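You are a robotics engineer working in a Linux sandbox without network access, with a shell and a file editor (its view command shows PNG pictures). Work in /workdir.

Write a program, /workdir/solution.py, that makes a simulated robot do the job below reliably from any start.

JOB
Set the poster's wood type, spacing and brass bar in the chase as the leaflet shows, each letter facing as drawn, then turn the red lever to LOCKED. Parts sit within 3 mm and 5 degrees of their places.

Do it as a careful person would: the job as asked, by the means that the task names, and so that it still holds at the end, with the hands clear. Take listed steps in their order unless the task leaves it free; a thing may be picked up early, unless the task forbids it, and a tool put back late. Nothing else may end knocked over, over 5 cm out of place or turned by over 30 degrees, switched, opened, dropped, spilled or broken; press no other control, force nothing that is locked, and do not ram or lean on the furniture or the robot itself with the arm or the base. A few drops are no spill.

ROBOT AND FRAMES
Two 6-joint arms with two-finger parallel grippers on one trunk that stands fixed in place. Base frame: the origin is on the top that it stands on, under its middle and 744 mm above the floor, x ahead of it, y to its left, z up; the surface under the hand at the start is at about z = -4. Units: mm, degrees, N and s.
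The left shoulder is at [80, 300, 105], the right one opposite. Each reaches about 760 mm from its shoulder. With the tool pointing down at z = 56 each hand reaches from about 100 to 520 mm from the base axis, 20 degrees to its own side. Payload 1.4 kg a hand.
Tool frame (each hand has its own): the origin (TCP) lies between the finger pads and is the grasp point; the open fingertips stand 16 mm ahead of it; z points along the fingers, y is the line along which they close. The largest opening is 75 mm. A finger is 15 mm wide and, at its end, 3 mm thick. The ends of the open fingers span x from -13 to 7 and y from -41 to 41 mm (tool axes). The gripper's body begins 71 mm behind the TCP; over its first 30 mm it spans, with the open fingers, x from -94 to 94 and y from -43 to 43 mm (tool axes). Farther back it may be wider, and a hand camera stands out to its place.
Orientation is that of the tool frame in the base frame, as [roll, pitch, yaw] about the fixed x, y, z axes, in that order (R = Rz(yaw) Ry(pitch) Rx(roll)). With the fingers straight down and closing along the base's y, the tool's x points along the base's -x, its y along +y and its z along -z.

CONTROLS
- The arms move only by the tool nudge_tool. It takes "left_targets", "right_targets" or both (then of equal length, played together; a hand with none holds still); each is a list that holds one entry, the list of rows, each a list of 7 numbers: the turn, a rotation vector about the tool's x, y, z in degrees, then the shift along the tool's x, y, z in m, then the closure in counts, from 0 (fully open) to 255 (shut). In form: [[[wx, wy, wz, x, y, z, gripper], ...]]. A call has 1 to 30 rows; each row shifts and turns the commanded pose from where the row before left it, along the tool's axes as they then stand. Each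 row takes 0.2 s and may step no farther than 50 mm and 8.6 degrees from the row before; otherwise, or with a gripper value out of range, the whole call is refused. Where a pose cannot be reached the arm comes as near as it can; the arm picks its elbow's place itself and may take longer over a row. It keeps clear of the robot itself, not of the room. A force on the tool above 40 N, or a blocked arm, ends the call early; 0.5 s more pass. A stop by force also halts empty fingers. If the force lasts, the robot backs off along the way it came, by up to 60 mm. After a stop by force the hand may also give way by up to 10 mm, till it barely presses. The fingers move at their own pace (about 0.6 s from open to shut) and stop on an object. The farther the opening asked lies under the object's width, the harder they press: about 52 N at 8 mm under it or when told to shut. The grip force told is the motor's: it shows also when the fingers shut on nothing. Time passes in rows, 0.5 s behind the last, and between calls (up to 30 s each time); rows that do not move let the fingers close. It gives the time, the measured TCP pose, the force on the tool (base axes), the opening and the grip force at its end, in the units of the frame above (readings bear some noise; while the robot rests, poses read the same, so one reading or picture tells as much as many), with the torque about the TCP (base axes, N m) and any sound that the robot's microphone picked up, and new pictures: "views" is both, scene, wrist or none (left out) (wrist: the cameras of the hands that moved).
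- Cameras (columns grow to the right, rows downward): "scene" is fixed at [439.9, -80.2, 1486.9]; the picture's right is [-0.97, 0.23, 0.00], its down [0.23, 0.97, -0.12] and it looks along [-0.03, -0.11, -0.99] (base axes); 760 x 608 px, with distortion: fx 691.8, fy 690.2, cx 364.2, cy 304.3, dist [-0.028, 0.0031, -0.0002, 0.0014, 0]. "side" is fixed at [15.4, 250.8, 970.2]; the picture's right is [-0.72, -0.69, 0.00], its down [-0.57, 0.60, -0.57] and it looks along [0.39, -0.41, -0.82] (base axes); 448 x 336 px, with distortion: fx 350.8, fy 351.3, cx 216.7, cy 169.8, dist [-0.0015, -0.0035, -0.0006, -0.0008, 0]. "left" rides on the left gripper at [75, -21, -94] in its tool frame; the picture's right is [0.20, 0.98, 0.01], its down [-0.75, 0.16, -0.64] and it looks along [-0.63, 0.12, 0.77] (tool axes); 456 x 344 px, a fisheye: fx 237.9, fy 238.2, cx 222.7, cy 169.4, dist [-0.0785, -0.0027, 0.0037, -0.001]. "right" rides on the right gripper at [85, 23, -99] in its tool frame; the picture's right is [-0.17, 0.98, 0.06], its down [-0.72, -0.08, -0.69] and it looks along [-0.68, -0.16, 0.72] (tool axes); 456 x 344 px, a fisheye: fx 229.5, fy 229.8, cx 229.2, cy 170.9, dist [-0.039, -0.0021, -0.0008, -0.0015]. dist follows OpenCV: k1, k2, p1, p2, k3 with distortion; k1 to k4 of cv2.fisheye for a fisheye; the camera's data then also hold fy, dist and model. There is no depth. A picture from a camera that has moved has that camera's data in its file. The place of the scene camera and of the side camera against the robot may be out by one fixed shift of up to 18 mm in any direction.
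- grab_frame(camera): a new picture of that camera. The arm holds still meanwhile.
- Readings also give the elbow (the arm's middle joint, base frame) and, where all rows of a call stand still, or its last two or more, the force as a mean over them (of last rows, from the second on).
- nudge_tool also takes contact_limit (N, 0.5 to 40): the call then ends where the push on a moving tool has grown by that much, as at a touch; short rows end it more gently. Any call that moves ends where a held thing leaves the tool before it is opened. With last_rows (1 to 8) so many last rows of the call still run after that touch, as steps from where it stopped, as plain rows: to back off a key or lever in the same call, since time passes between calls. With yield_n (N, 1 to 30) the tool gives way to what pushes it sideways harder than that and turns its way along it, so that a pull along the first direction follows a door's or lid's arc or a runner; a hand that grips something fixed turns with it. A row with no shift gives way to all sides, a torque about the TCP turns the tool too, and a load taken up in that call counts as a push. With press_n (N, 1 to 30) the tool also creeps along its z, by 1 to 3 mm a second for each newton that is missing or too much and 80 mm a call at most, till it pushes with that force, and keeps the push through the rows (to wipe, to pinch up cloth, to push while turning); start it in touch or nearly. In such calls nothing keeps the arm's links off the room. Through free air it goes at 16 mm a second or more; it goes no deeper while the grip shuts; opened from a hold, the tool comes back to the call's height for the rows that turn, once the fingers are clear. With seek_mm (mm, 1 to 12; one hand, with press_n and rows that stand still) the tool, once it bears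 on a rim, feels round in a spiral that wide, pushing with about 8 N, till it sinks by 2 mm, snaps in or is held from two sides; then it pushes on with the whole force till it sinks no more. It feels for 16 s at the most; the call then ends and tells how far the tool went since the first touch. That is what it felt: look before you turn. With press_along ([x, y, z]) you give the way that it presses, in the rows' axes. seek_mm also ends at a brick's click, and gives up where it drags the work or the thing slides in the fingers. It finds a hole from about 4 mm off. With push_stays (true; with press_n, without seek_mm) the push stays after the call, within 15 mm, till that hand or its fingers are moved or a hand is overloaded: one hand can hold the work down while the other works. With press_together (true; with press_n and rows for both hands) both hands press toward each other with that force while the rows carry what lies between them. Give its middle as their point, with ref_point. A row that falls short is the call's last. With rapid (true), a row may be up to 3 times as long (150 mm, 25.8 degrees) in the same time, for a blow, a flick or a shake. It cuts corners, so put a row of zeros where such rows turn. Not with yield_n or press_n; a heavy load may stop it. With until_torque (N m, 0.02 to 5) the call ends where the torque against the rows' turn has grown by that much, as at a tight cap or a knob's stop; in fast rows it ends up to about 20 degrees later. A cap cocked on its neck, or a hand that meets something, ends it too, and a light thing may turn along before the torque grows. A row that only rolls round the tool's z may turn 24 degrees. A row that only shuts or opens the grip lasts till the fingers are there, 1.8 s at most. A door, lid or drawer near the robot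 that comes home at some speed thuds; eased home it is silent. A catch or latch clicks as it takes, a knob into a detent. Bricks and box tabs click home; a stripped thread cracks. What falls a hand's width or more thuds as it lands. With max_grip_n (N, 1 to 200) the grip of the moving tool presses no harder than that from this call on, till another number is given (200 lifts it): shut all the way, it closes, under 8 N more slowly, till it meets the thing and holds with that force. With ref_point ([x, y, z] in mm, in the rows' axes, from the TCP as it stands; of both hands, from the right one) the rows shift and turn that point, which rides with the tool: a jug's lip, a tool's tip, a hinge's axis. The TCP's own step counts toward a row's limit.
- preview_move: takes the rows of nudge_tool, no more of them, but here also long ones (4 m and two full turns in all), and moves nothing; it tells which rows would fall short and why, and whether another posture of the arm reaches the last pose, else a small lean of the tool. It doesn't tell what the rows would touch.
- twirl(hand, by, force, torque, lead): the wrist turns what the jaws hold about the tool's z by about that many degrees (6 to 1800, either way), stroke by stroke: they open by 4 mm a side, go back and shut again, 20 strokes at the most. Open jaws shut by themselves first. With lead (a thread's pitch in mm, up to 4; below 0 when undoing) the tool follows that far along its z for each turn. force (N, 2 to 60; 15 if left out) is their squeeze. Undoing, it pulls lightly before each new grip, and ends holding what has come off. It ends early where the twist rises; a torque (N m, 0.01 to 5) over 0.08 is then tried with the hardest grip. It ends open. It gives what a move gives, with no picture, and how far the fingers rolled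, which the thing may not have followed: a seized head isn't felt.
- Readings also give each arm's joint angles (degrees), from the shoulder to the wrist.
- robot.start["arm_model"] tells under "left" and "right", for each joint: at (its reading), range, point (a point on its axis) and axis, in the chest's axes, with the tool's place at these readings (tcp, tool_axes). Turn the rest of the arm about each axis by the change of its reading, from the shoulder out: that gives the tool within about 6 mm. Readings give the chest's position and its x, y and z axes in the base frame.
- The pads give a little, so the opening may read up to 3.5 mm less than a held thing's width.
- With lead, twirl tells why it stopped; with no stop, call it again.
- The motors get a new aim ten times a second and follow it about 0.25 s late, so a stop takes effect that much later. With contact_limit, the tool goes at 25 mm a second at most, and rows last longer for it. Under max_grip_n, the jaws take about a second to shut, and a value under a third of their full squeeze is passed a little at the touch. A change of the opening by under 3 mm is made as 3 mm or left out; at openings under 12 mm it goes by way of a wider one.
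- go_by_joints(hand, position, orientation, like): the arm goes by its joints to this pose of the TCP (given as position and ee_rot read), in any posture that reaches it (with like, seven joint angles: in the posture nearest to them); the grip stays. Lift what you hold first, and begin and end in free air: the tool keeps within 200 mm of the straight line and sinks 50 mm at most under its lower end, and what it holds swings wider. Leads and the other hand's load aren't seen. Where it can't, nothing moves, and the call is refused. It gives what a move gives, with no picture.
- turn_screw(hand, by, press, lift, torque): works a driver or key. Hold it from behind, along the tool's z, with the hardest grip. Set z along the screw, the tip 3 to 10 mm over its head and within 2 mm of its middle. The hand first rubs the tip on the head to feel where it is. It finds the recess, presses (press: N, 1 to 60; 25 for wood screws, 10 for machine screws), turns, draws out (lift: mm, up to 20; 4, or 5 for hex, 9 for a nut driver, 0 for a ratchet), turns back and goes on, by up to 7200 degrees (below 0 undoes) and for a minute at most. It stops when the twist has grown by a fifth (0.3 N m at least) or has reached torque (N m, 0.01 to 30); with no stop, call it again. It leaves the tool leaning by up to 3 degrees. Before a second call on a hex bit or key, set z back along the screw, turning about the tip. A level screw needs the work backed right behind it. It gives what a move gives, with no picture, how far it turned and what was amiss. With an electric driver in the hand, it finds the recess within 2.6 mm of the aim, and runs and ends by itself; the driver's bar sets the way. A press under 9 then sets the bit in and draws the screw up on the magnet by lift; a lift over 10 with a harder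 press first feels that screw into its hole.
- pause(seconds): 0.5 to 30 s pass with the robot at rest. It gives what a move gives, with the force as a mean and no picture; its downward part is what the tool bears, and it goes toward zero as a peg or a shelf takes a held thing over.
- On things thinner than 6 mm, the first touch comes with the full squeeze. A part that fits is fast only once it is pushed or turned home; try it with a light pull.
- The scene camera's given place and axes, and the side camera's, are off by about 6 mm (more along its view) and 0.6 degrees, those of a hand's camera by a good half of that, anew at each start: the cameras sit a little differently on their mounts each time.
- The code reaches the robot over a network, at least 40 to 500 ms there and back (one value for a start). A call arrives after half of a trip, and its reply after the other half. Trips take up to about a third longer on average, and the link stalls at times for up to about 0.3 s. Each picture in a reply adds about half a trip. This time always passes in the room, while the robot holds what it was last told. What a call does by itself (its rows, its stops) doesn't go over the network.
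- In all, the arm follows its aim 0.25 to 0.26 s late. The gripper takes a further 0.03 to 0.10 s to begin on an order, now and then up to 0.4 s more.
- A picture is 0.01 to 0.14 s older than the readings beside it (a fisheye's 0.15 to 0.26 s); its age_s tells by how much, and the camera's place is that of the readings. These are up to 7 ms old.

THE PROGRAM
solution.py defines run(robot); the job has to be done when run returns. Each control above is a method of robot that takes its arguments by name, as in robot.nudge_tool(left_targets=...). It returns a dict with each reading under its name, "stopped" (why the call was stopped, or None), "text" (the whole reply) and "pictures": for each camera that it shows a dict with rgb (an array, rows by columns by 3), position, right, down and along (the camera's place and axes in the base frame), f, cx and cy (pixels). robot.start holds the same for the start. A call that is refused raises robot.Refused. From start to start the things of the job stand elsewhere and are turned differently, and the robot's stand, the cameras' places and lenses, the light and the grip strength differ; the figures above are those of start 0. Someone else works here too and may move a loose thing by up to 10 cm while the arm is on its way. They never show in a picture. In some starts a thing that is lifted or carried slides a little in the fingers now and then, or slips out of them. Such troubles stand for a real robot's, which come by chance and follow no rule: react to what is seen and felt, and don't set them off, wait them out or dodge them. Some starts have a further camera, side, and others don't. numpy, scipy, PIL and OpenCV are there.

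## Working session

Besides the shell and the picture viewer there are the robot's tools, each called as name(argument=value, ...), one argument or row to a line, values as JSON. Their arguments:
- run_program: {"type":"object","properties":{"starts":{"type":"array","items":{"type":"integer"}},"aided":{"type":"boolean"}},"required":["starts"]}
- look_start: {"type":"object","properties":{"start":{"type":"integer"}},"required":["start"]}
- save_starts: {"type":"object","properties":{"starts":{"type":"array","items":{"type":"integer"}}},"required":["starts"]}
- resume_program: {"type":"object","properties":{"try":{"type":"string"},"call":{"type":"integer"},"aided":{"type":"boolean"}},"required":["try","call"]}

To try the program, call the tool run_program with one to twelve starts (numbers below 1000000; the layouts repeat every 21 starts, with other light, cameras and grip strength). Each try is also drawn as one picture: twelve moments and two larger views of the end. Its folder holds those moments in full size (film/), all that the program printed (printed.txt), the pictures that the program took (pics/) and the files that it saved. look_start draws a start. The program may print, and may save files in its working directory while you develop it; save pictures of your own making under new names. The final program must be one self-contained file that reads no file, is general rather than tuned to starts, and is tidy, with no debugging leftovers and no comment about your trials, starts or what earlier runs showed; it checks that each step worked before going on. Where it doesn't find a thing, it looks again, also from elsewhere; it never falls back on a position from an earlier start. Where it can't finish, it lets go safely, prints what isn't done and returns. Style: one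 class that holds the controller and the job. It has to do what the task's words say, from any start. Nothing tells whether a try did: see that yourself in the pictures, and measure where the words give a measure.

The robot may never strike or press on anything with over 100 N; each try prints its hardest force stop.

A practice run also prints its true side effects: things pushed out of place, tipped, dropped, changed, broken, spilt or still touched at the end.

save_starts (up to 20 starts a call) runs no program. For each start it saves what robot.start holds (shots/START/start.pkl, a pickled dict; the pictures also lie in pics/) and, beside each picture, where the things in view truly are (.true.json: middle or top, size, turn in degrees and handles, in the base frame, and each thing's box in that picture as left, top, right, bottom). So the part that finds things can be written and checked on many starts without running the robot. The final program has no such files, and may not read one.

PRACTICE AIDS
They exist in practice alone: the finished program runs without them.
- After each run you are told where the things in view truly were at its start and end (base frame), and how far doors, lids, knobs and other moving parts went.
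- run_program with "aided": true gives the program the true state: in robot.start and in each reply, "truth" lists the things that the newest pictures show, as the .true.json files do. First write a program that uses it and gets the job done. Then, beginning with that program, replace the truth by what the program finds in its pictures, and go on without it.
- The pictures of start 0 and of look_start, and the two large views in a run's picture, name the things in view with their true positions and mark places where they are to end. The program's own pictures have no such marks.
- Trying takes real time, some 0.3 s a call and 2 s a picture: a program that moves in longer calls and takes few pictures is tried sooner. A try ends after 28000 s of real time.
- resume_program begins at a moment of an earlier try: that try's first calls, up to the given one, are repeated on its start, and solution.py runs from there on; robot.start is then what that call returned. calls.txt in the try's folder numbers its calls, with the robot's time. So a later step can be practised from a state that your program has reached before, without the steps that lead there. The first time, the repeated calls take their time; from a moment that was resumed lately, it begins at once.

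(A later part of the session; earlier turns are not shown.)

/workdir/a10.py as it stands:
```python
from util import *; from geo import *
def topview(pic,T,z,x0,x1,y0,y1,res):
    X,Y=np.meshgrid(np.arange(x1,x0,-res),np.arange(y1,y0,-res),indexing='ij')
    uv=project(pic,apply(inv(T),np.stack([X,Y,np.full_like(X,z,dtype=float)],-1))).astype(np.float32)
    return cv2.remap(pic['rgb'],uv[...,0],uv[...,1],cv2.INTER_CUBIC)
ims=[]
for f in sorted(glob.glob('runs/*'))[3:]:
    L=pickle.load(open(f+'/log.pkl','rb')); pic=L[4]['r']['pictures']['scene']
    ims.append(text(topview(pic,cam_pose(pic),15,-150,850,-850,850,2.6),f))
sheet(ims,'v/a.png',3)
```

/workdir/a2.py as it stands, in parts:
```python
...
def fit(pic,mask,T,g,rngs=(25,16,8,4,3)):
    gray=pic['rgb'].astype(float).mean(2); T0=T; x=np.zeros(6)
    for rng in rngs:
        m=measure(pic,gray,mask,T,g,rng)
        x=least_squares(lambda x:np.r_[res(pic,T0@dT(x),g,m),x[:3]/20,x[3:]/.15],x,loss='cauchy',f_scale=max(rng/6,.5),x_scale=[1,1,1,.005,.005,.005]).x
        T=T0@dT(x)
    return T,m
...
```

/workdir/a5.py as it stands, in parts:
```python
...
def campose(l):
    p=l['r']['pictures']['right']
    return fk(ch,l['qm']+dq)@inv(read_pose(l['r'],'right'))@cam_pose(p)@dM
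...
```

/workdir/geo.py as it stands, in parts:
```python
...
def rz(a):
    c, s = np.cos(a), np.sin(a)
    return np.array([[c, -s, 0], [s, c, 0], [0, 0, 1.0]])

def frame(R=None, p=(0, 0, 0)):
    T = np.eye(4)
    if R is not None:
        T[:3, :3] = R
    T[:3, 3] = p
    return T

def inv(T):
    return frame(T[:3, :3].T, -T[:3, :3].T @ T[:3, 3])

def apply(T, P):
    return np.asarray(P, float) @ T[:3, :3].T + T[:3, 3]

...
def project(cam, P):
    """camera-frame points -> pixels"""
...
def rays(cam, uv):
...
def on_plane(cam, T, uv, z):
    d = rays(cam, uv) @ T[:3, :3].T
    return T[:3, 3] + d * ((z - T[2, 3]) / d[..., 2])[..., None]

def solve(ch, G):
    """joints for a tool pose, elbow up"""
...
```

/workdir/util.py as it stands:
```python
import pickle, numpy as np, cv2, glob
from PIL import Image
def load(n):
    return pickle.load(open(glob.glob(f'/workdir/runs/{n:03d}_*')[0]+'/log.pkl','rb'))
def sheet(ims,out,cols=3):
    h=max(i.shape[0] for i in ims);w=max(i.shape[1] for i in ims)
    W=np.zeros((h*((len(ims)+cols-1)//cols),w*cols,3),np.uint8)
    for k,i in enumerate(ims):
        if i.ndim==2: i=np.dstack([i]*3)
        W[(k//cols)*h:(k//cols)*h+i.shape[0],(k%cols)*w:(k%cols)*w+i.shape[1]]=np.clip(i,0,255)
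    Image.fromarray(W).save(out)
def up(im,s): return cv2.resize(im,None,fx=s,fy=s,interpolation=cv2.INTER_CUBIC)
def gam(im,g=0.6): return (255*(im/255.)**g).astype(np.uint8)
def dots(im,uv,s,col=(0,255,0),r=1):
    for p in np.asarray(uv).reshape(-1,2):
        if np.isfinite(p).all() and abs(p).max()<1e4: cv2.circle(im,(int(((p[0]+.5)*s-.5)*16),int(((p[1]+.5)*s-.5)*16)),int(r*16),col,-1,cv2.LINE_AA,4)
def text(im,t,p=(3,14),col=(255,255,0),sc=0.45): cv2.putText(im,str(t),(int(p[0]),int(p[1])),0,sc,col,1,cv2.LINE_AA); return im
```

```bash
cd /workdir && cat a3.py e2.py e3.py; python3 -c "
from util import *
L=load(5)
for i,l in enumerate(L):
    if l['r'].get('pictures'): print(i,l['tag'],list(l['r']['pictures']),end=' | ')
print()
print(L[1]['r'].keys())
print({k:v for k,v in L[0]['r']['pictures']['left'].items() if k!='rgb'})
"
```

```text
from a2 import *
np.set_printoptions(suppress=True,linewidth=200,precision=2)
L=load(4); C=[l for l in L if l['tag']=='cal']; pics=[l['r']['pictures']['right'] for l in C]
Ts,g,bias,ms=pickle.load(open('cal4.pkl','rb'))
ch=make_chain(L[0]['r'],'right')
Ms=[inv(read_pose(l['r'],'right'))@cam_pose(p) for l,p in zip(C,pics)]
print('mount',np.mean([m[:3,3] for m in Ms],0),np.std([m[:3,3] for m in Ms],0))
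M=frame(Rotation.from_matrix([m[:3,:3] for m in Ms]).mean().as_matrix(),np.mean([m[:3,3] for m in Ms],0))
Q=np.array([ik(ch,cam_pose(p)@inv(M),l['qm']) for l,p in zip(C,pics)])
print('q vs read',np.degrees(np.std(Q-np.array([read_joints(l['r'],'right') for l in C]),0)),np.degrees(np.mean(Q-np.array([read_joints(l['r'],'right') for l in C]),0)))
dirs=np.sign(np.diff(np.vstack([L[3]['qm'],Q]),axis=0))
def grav(q):
    T,p,a=fk_full(ch,q)
    ms=[(1,1.4,(p[1]+p[2])/2),(2,1.0,(p[2]+p[3])/2),(3,.47,p[4]),(4,.4,p[5]),(5,.7,apply(T,[-30,0,-110]))]
    return np.array([sum(m*9.81e-3*np.cross(c-p[j],[0,0,-1])@a[j] for k,m,c in ms if k>=j) for j in range(6)])
G=np.array([grav(q) for q in Q]); print(G.mean(0),G.std(0))
def model(x,use):
    W=frame(rz(x[3])@rot([x[5]*use[3],x[6]*use[3],0]),x[:3]); s=x[4]; Mm=M@dT(np.r_[x[7:10],np.radians(x[10:13])]); out=[]
    for q,T,d,gg in zip(Q,Ts,dirs,G):
        dq=x[13:19]+use[0]*x[19:25]*gg+use[1]*x[25:31]*d+use[2]*x[31:37]*np.tanh(gg/.05)
        A=fk(ch,q+np.radians(dq)); B=W@frame(T[:3,:3],T[:3,3]*s)@inv(Mm)
        out.append(np.r_[B[:3,3]-A[:3,3],np.degrees(rotvec(B[:3,:3]@A[:3,:3].T))])
    return np.array(out)
x0=np.r_[355,-236,-2,.1,1,np.zeros(32)]
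sg=np.r_[50,50,50,1,.1,.1,.1,3,3,3,.4,.4,.4,[3]*6,[2]*6,[1]*12]
for use in [(0,0,0,0),(1,0,0,0),(0,1,0,0),(0,0,1,0),(1,1,0,0),(1,0,1,0),(1,1,1,0),(1,1,1,1)]:
    r=least_squares(lambda x:np.r_[(model(x,use)/[.3,.3,.3,.1,.1,.1]).ravel(),(x-x0)/sg],x0,x_scale=sg,method='lm')
    e=model(r.x,use); print(use,e.std(0),1.48*np.median(abs(e),0)); 
    if sum(use)>=2: print('   ',r.x[:7],r.x[7:13],'\n   ',r.x[13:19],r.x[19:25],r.x[25:31],r.x[31:])
def run(robot):
    e=Exp(robot); h='right'
    dq=np.radians([ 0.01,-0.26,-0.09,2.95,-0.44,-2.41])
    W=frame(rz(.11),[343.2,-239.05,5.8])
    def got(p,yaw=0,tilt=(0,0),**k):
        q=solve(e.ch[h],W@frame(rot([*np.radians(tilt),0])@rz(np.radians(yaw))@DOWN,p))
        if q is None: print('no ik'); return
        return e.goq(h,q-dq,**k)
    def step(d,n=1,**k): return e.send(h,[frame(None,np.array(d,float)*(i+1)/n)@e.cmd[h] for i in range(n)],**k)
    def probe(t):
        e.go(h,[280,-280,130],-20,tag='x'); e.go(h,[350,-220,90],10,tag='PROBE '+t)
    e.go(h,[170,-540,150],-30,tag='x')
    probe('0'); probe('0')
    for i in range(6): step([0,0,0],tag='x')
    probe('zeros')
    for i in range(8): step([0,0,1],tag='u')
    probe('up')
    for i in range(8): step([0,0,-1],tag='x')
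    probe('down')
    for i in range(8): step([-1,0,0],tag='x')
    probe('back')
    for i in range(8): step([0,-1,0],tag='x')
    probe('side')
    e.g[h]=255
    got([20,0,32],90,tag='above',views='wrist')
    for i in range(14): step([0,0,-2],tag='d')
    step([0,0,0],tag='touch',views='wrist')
    step([0,0,40],3,tag='lift'); probe('touch')
    got([20,0,32],90,tag='above')
    step([0,0,-30],15,tag='cl',contact_limit=4,views='wrist')
    step([0,0,40],3,tag='lift'); probe('contact')
    e.cmd[h]=read_pose(e.r,h); e.qc[h]=e.qm(h); probe('reset')
    got([20,-65,40],0,tag='above',views='both');got([20,-65,22],0,tag='above')
    for i in range(8): step([0,-5,0],tag='w')
    step([0,0,0],tag='wall',views='both')
    step([0,40,0],3,tag='back');step([0,0,60],3,tag='lift',views='both'); probe('wall')
    e.g[h]=0
    for p,yw,tl in (([-50,0,50],0,(0,0)),([-70,0,45],90,(0,0)),([-70,20,45],-90,(0,0)),([-80,-60,45],90,(30,0)),([-70,70,45],-90,(-30,0)),([-70,60,60],90,(-20,0))):
        got(p,yw,tl,tag='lever',views='wrist')
    got([0,0,120],tag='x')
    for nm,c in dict(nine=(155,-393),narrow=(142,-558),bar=(417,-12),p=(569,-585),n=(587,-511)).items():
        az=np.arctan2(c[1]+300,c[0]-60); u=np.array([np.cos(az),np.sin(az),0])
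        for dy,z in ((0,75),(70,60),(-70,60)):
            yw=az+np.radians(dy); p=np.r_[c,z]+np.array([np.cos(yw),np.sin(yw),0])*(45 if c[0]<400 or dy else 0)+u*(40 if c[0]<200 else 0)
            for tl in (0,10,20,30):
                if e.go(h,p,np.degrees(yw),(tl*u[1],-tl*u[0]),tag='x '+nm,views='wrist') is not None: break
        e.go(h,[330,-330,130],0,tag='x')
    e.go(h,[300,-110,90],0,tag='x')
    for g,yw in ((120,0),(0,90),(255,90),(255,0)):
        e.g[h]=g; e.go(h,[300,-110,90],yw,tag='x'); e.go('left',[300,-10,75],-90,(-45,0),tag='fing',views='wrist')
    e.save()
    print('.'*2500)
def run(robot):
    e=Exp(robot)
    for h,s in (('left',1),('right',-1)):
        q=e.qc[h].copy(); q[1:]=np.radians([-15,113,78,90,0]); e.goq(h,q,tag='fold')
        q[0]=np.radians(-115); e.goq(h,q,tag='park',views='both' if h=='right' else 'wrist')
    try: e.log.append(dict(tag='side',r=robot.grab_frame(camera='side')))
    except robot.Refused as x: print(x)
    e.save()
0 start ['scene', 'right', 'left', 'side'] | 54 above ['right'] | 69 touch ['right'] | 74 cl ['right'] | 80 above ['scene', 'right'] | 90 wall ['scene', 'right'] | 92 lift ['scene', 'right'] | 95 lever ['right'] | 96 lever ['right'] | 97 lever ['right'] | 98 lever ['right'] | 99 lever ['right'] | 101 x nine ['right'] | 102 x nine ['right'] | 103 x nine ['right'] | 105 x narrow ['right'] | 106 x narrow ['right'] | 107 x narrow ['right'] | 109 x bar ['right'] | 110 x bar ['right'] | 111 x bar ['right'] | 113 x p ['right'] | 114 x p ['right'] | 116 x n ['right'] | 117 x n ['right'] | 118 x n ['right'] | 122 fing ['left'] | 124 fing ['left'] | 126 fing ['left'] | 128 fing ['left'] | 
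dict_keys(['stopped', 'text', 't', 'left_position', 'left_ee_rot', 'left_ft_force', 'left_mean force', 'left_moment', 'left_gripper_width', 'left_grip_force', 'left_joint angles', 'left_elbow', 'right_position', 'right_ee_rot', 'right_ft_force', 'right_mean force', 'right_moment', 'right_gripper_width', 'right_grip_force', 'right_joint angles', 'right_elbow', "right joints allow a turn about the tool's z of", 'chest position', 'chest axes', 'pictures'])
{'position': array([322.3, 275.3, 217.5]), 'right': array([-0.2   ,  0.9796, -0.0195]), 'down': array([0.7566, 0.1671, 0.6322]), 'along': array([ 0.6226,  0.1117, -0.7745]), 'f': 237.9, 'cx': 222.7, 'cy': 169.4, 'fy': 238.2, 'dist': array([-0.0785, -0.0027,  0.0037, -0.001 ]), 'model': 'fisheye', 'age_s': 0.248}
```

```bash
cd /workdir && python3 -c "
from util import *
L=load(5)
ims=[text(L[i]['r']['pictures']['right']['rgb'].copy(),str(i)+L[i]['tag']) for i in (95,96,97,98,99,101,109,110,113)]
sheet(ims,'v/a.png',3)
"; python3 -c "
exec(open('/workdir/a10.py').read().replace('v/a.png','v/b.png'))
"
```

```text
(no output)
```

View /workdir/v/a.png

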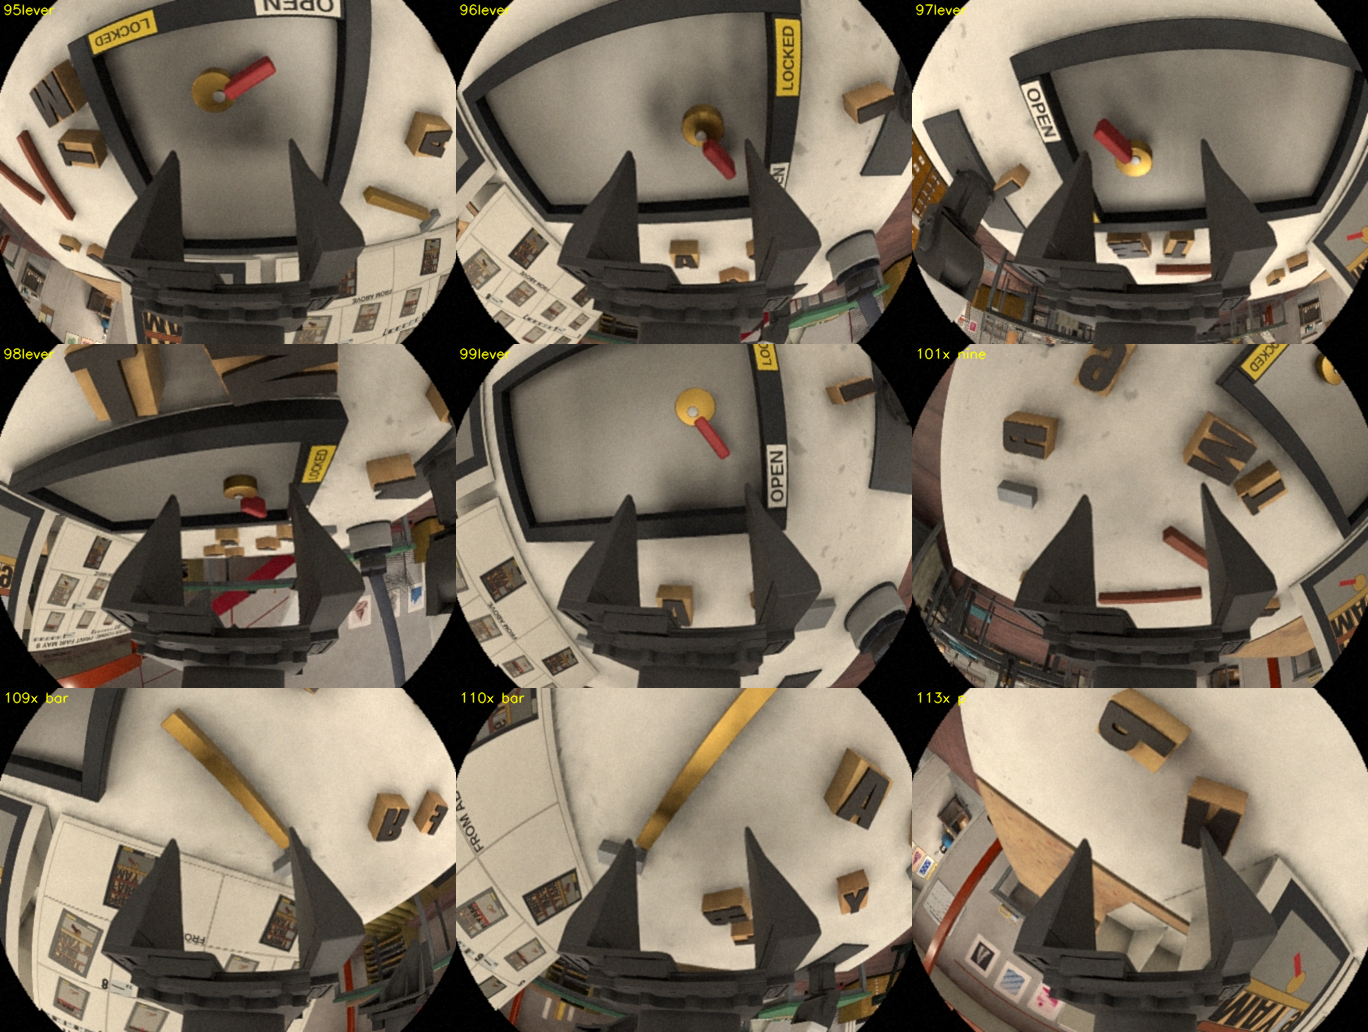

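View /workdir/v/b.png

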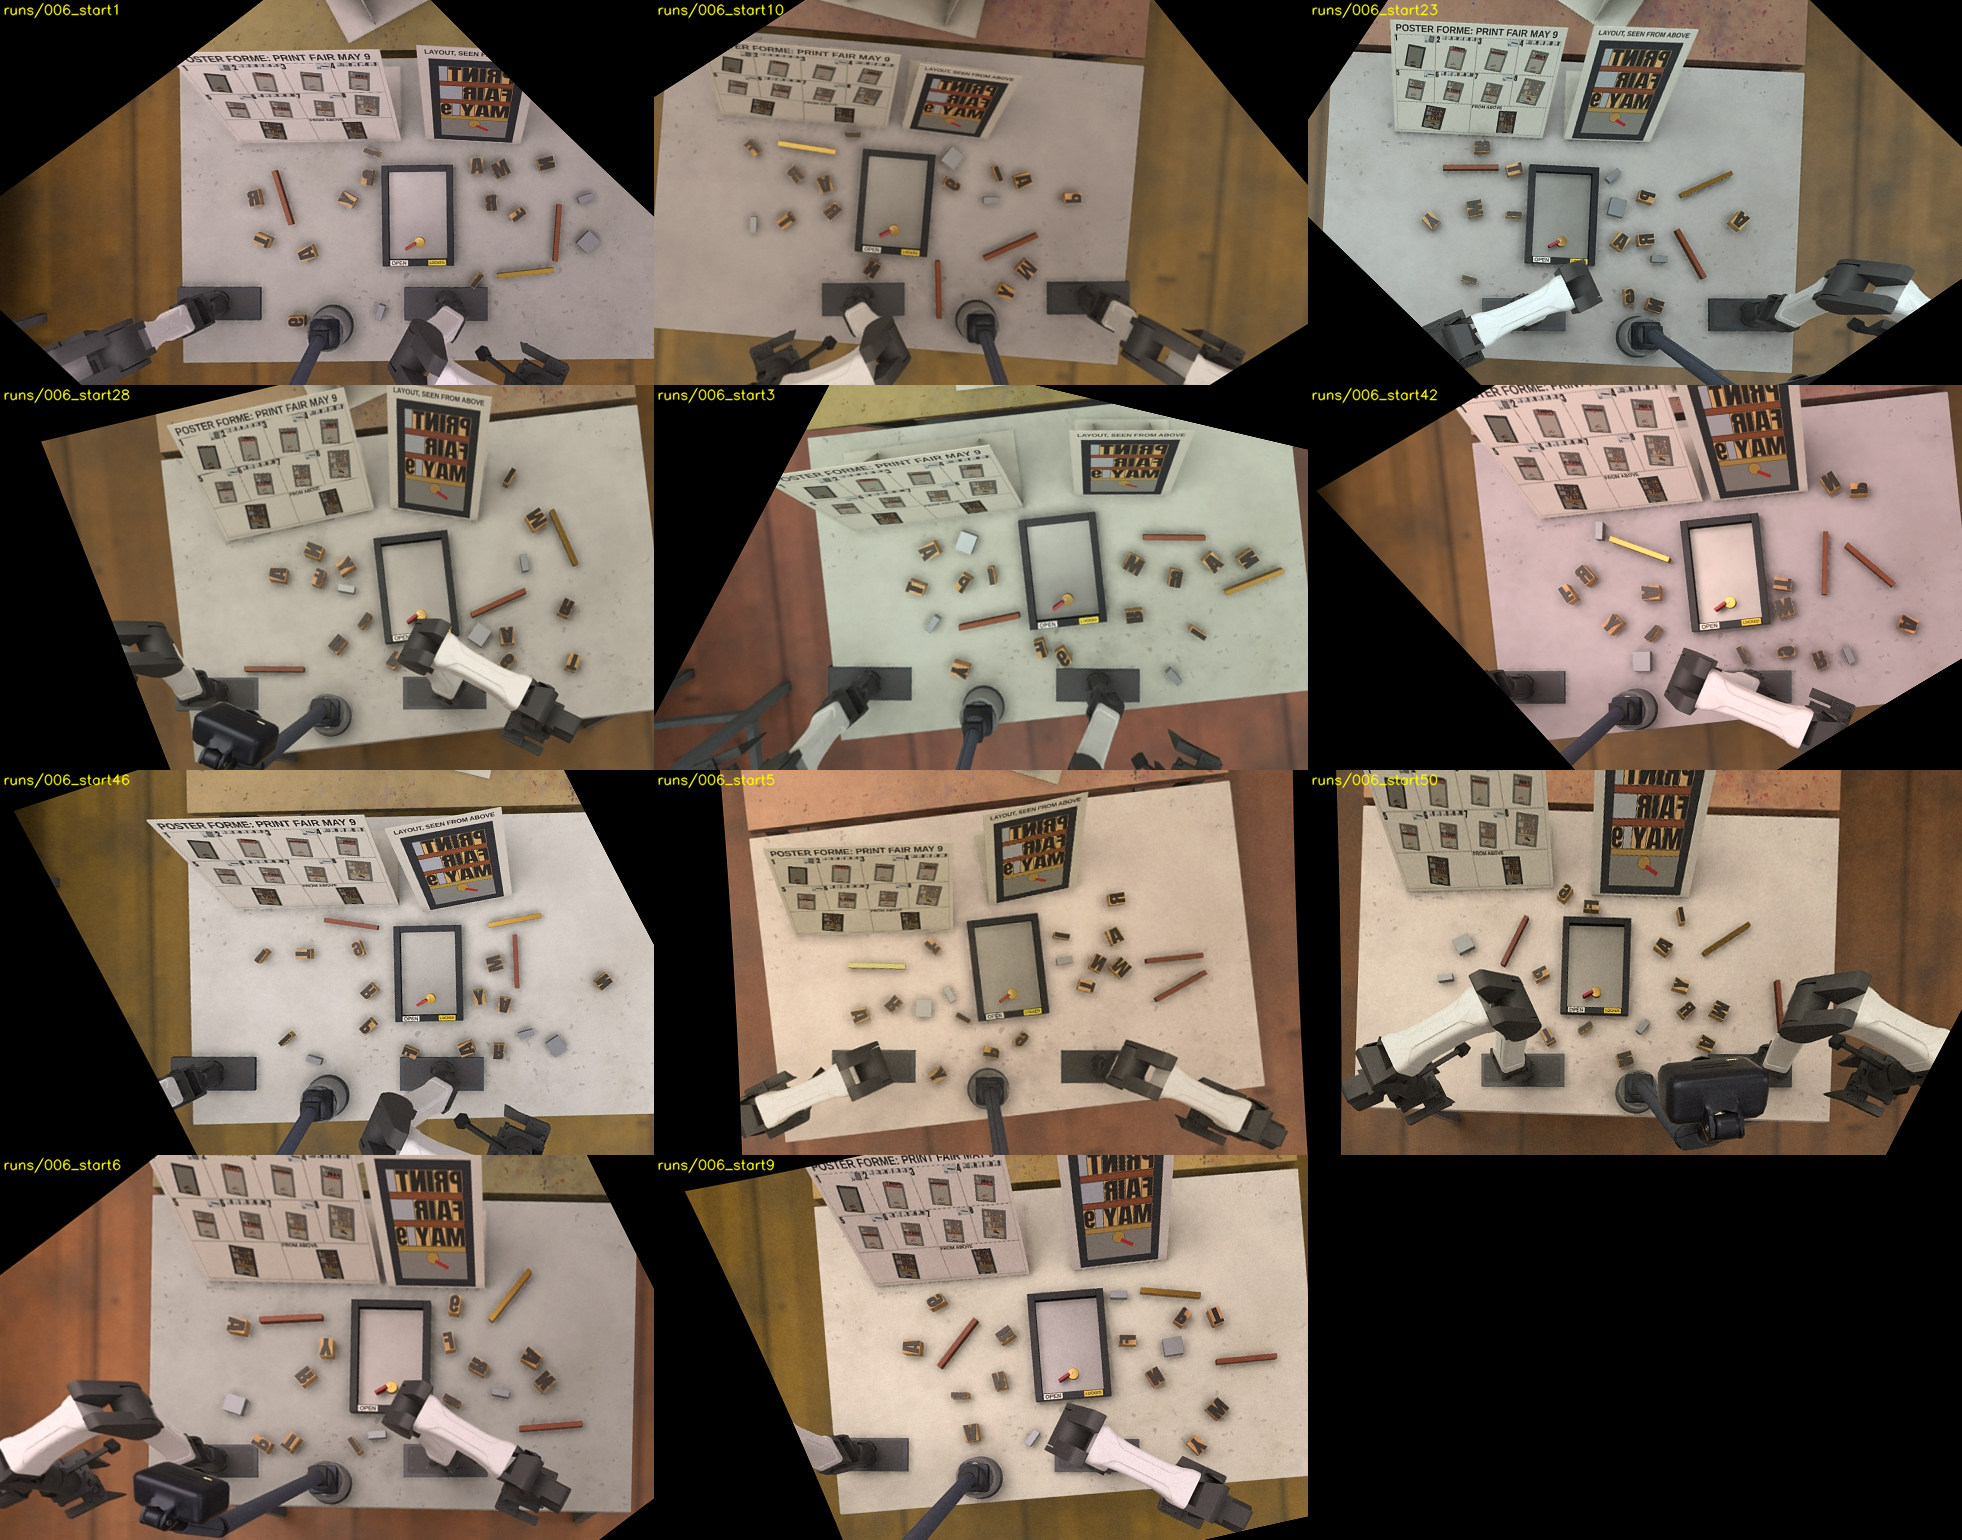

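```bash
cd /workdir && cat > b1.py <<'E'
from a5 import *
L5=load(5); Ts,g,bias,_=pickle.load(open('cal4.pkl','rb'))
W=frame(rz(.11),[343.2,-239.05,5.8]); ims=[]; out=[]
for i in (95,96,97,98,99):
    p=L5[i]['r']['pictures']['right']; T,m=fit(p,mask,inv(W)@campose(L5[i]),g,(8,4,3,3)); out.append((p,T))
    c=project(p,apply(inv(T),[-78,12,12])); lo=np.round(c-[55,45]).astype(int)
    im=up(p['rgb'][lo[1]:lo[1]+90,lo[0]:lo[0]+110],5); ims.append(gam(im,.8)); print(i,np.round(T[:3,3],1),lo)
sheet(ims,'v/a.png',3); pickle.dump(out,open('lev.pkl','wb'))
E
python3 b1.py; python3 -c "
import json
d=json.load(open('/workdir/shots/1/pics/000_scene.true.json'))
print(type(d)); print([t['name'] for t in (d if isinstance(d,list) else d['things'])]); print((d if isinstance(d,list) else d['things'])[0])"
```

```text
95 [-135.8   22.9  149.9] [182  45]
96 [-86.  -91.7 144.5] [196 104]
97 [-44.8 114.6 146.1] [161 103]
98 [ -93.5 -190.4   87.3] [189 111]
99 [-88.7   6.2 184.4] [188  38]
<class 'dict'>
['poster letter p', 'poster letter r', 'poster letter i', 'poster letter n', 'poster letter t', 'narrow spacing block', 'reglet strip', 'poster letter f', 'poster letter a', 'poster letter i', 'poster letter r', 'wide spacing block', 'reglet strip', 'poster letter m', 'poster letter a', 'poster letter y']
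{'name': 'poster letter p', 'centre': [390.0, -94.0, 2.0], 'size': [27.0, 42.0, 23.0], 'yaw': -100.0, 'tilt': 0, 'foot_top_z': [-9.0, 14.0], 'box': [488, 359, 512, 384]}
```

View /workdir/v/a.png

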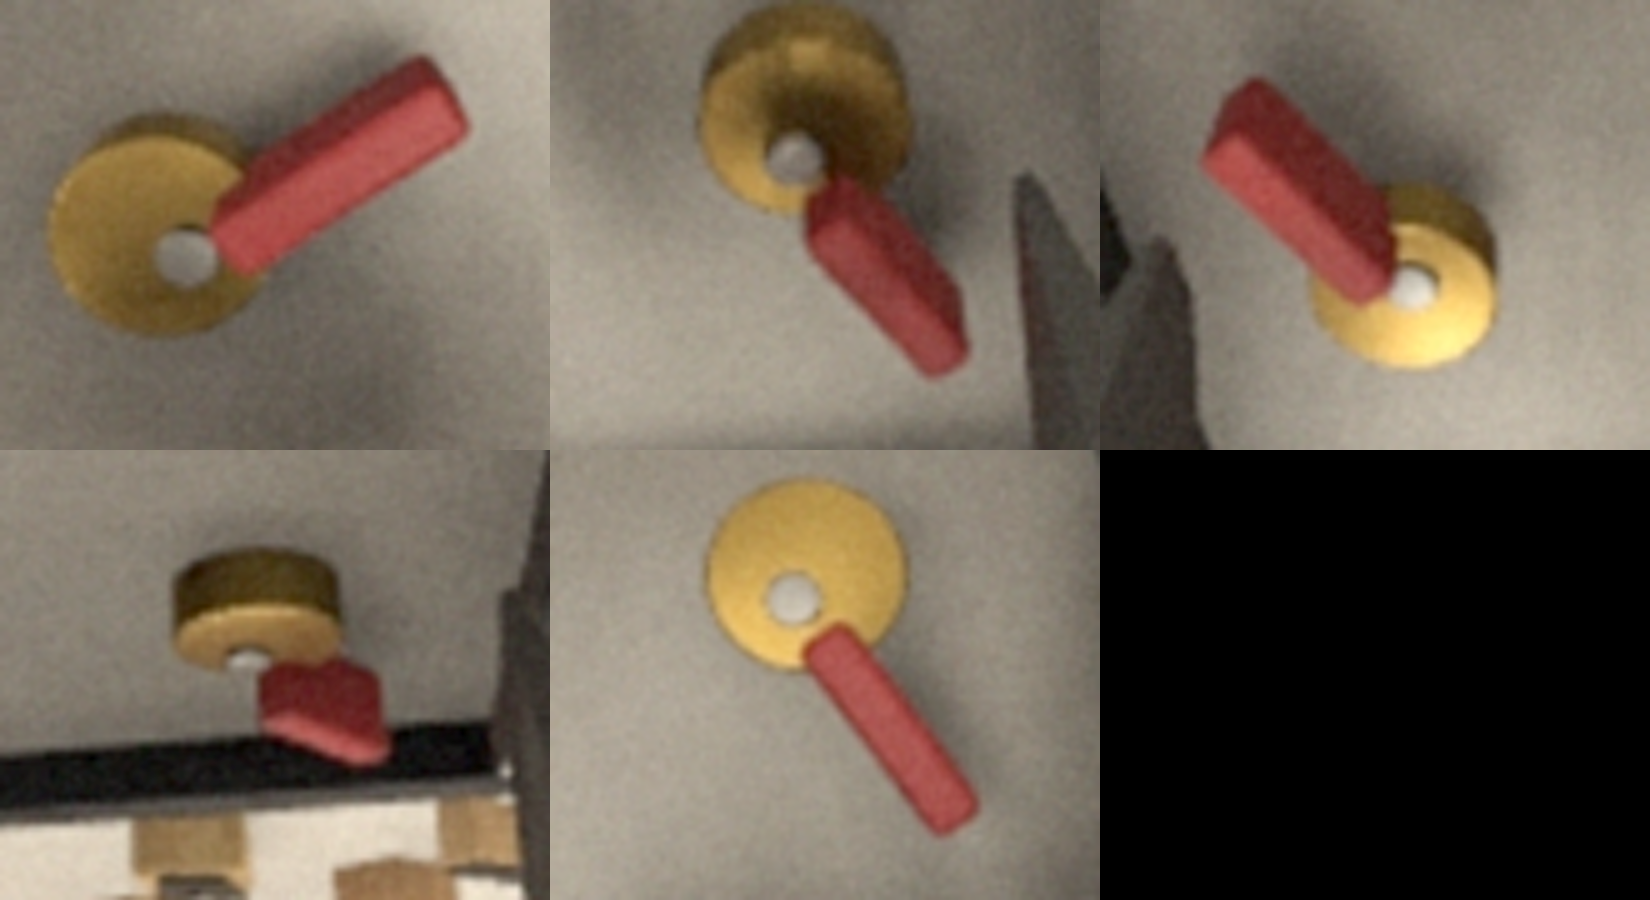

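```bash
cd /workdir && cat > b2.py <<'E'
from util import *; from geo import *
np.set_printoptions(suppress=True,linewidth=200,precision=2)
V=pickle.load(open('lev.pkl','rb')); lo=np.array([[182,45],[196,104],[161,103],[189,111],[188,38]]); off=np.array([[0,0],[550,0],[1100,0],[0,450],[550,450]])
def tri(U):
    A=0;b=0;L=[]
    for (p,T),u,l,o in zip(V,U,lo,off):
        d=T[:3,:3]@rays(p,(np.array(u)-o+.5)/5-.5+l); M=np.eye(3)-np.outer(d,d); A=A+M; b=b+M@T[:3,3]; L.append((M,T[:3,3]))
    x=np.linalg.solve(A,b); return x/1.143,np.array([np.linalg.norm(M@(x-c)) for M,c in L])
for n,U in dict(pin=[(187,257),(794,160),(1412,290),(247,662),(793,598)],disc=[(160,236),(805,123),(1404,295),(258,638),(806,574)],out=[(456,110),(945,366),(1221,146),(372,757),(960,822)],inn=[(232,255),(826,228),(1376,292),(283,715),(826,638)]).items(): print(n,*tri(U))
p,T=V[4]
f=lambda u,z:on_plane(p,T,(np.array(u)-off[4]+.5)/5-.5+lo[4],z)/1.143
print(f([(707,574),(906,574),(806,478),(806,670)],12), f([(862,745),(903,712)],27))
for s in (0,21,42,1,22,43,5,26,47):
    d=pickle.load(open(f'shots/{s}/start.pkl','rb')); print(s,d['pictures']['scene']['position'],list(d['pictures']))
E
python3 b2.py; python3 -c "
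from util import *
ims=[]
for s in (0,21,42):
    d=pickle.load(open(f'shots/{s}/start.pkl','rb')); ims.append(d['pictures']['scene']['rgb'])
ims.append(up(pickle.load(open(f'shots/0/start.pkl','rb'))['pictures']['side']['rgb'],1.69))
sheet(ims,'v/a.png',2)"
```

```text
pin [-65.2   -0.22  10.96] [0.47 0.3  0.09 0.86 0.14]
disc [-67.14  -3.41   8.23] [0.48 0.4  0.09 0.65 0.11]
out [-82.79  30.59  18.45] [0.42 0.82 0.42 0.79 0.46]
inn [-68.78   5.7   17.99] [0.5  0.54 0.5  0.62 0.55]
[[-54.65  -5.01  10.5 ]
 [-80.1   -1.84  10.5 ]
 [-69.09 -16.29  10.5 ]
 [-65.7    9.6   10.5 ]] [[-72.23  19.06  23.62]
 [-77.54  15.52  23.62]]
0 [ 439.9  -80.2 1486.9] ['scene', 'right', 'left', 'side']
21 [ 377.4   -2.2 1123.1] ['scene', 'right', 'left', 'side']
42 [  74.3 -473.7 1083.5] ['scene', 'right', 'left', 'side']
1 [ 370.8 -356.4 1108.3] ['scene', 'right', 'left', 'side']
22 [  96.1 -262.8 1476.7] ['scene', 'right', 'left', 'side']
43 [  84.1 -205.5 1476.9] ['scene', 'right', 'left', 'side']
5 [ 159.3   99.3 1530.9] ['scene', 'right', 'left', 'side']
26 [ 316.5 -117.9 1182.7] ['scene', 'right', 'left', 'side']
47 [ 343.5  -13.8 1177. ] ['scene', 'right', 'left', 'side']
```

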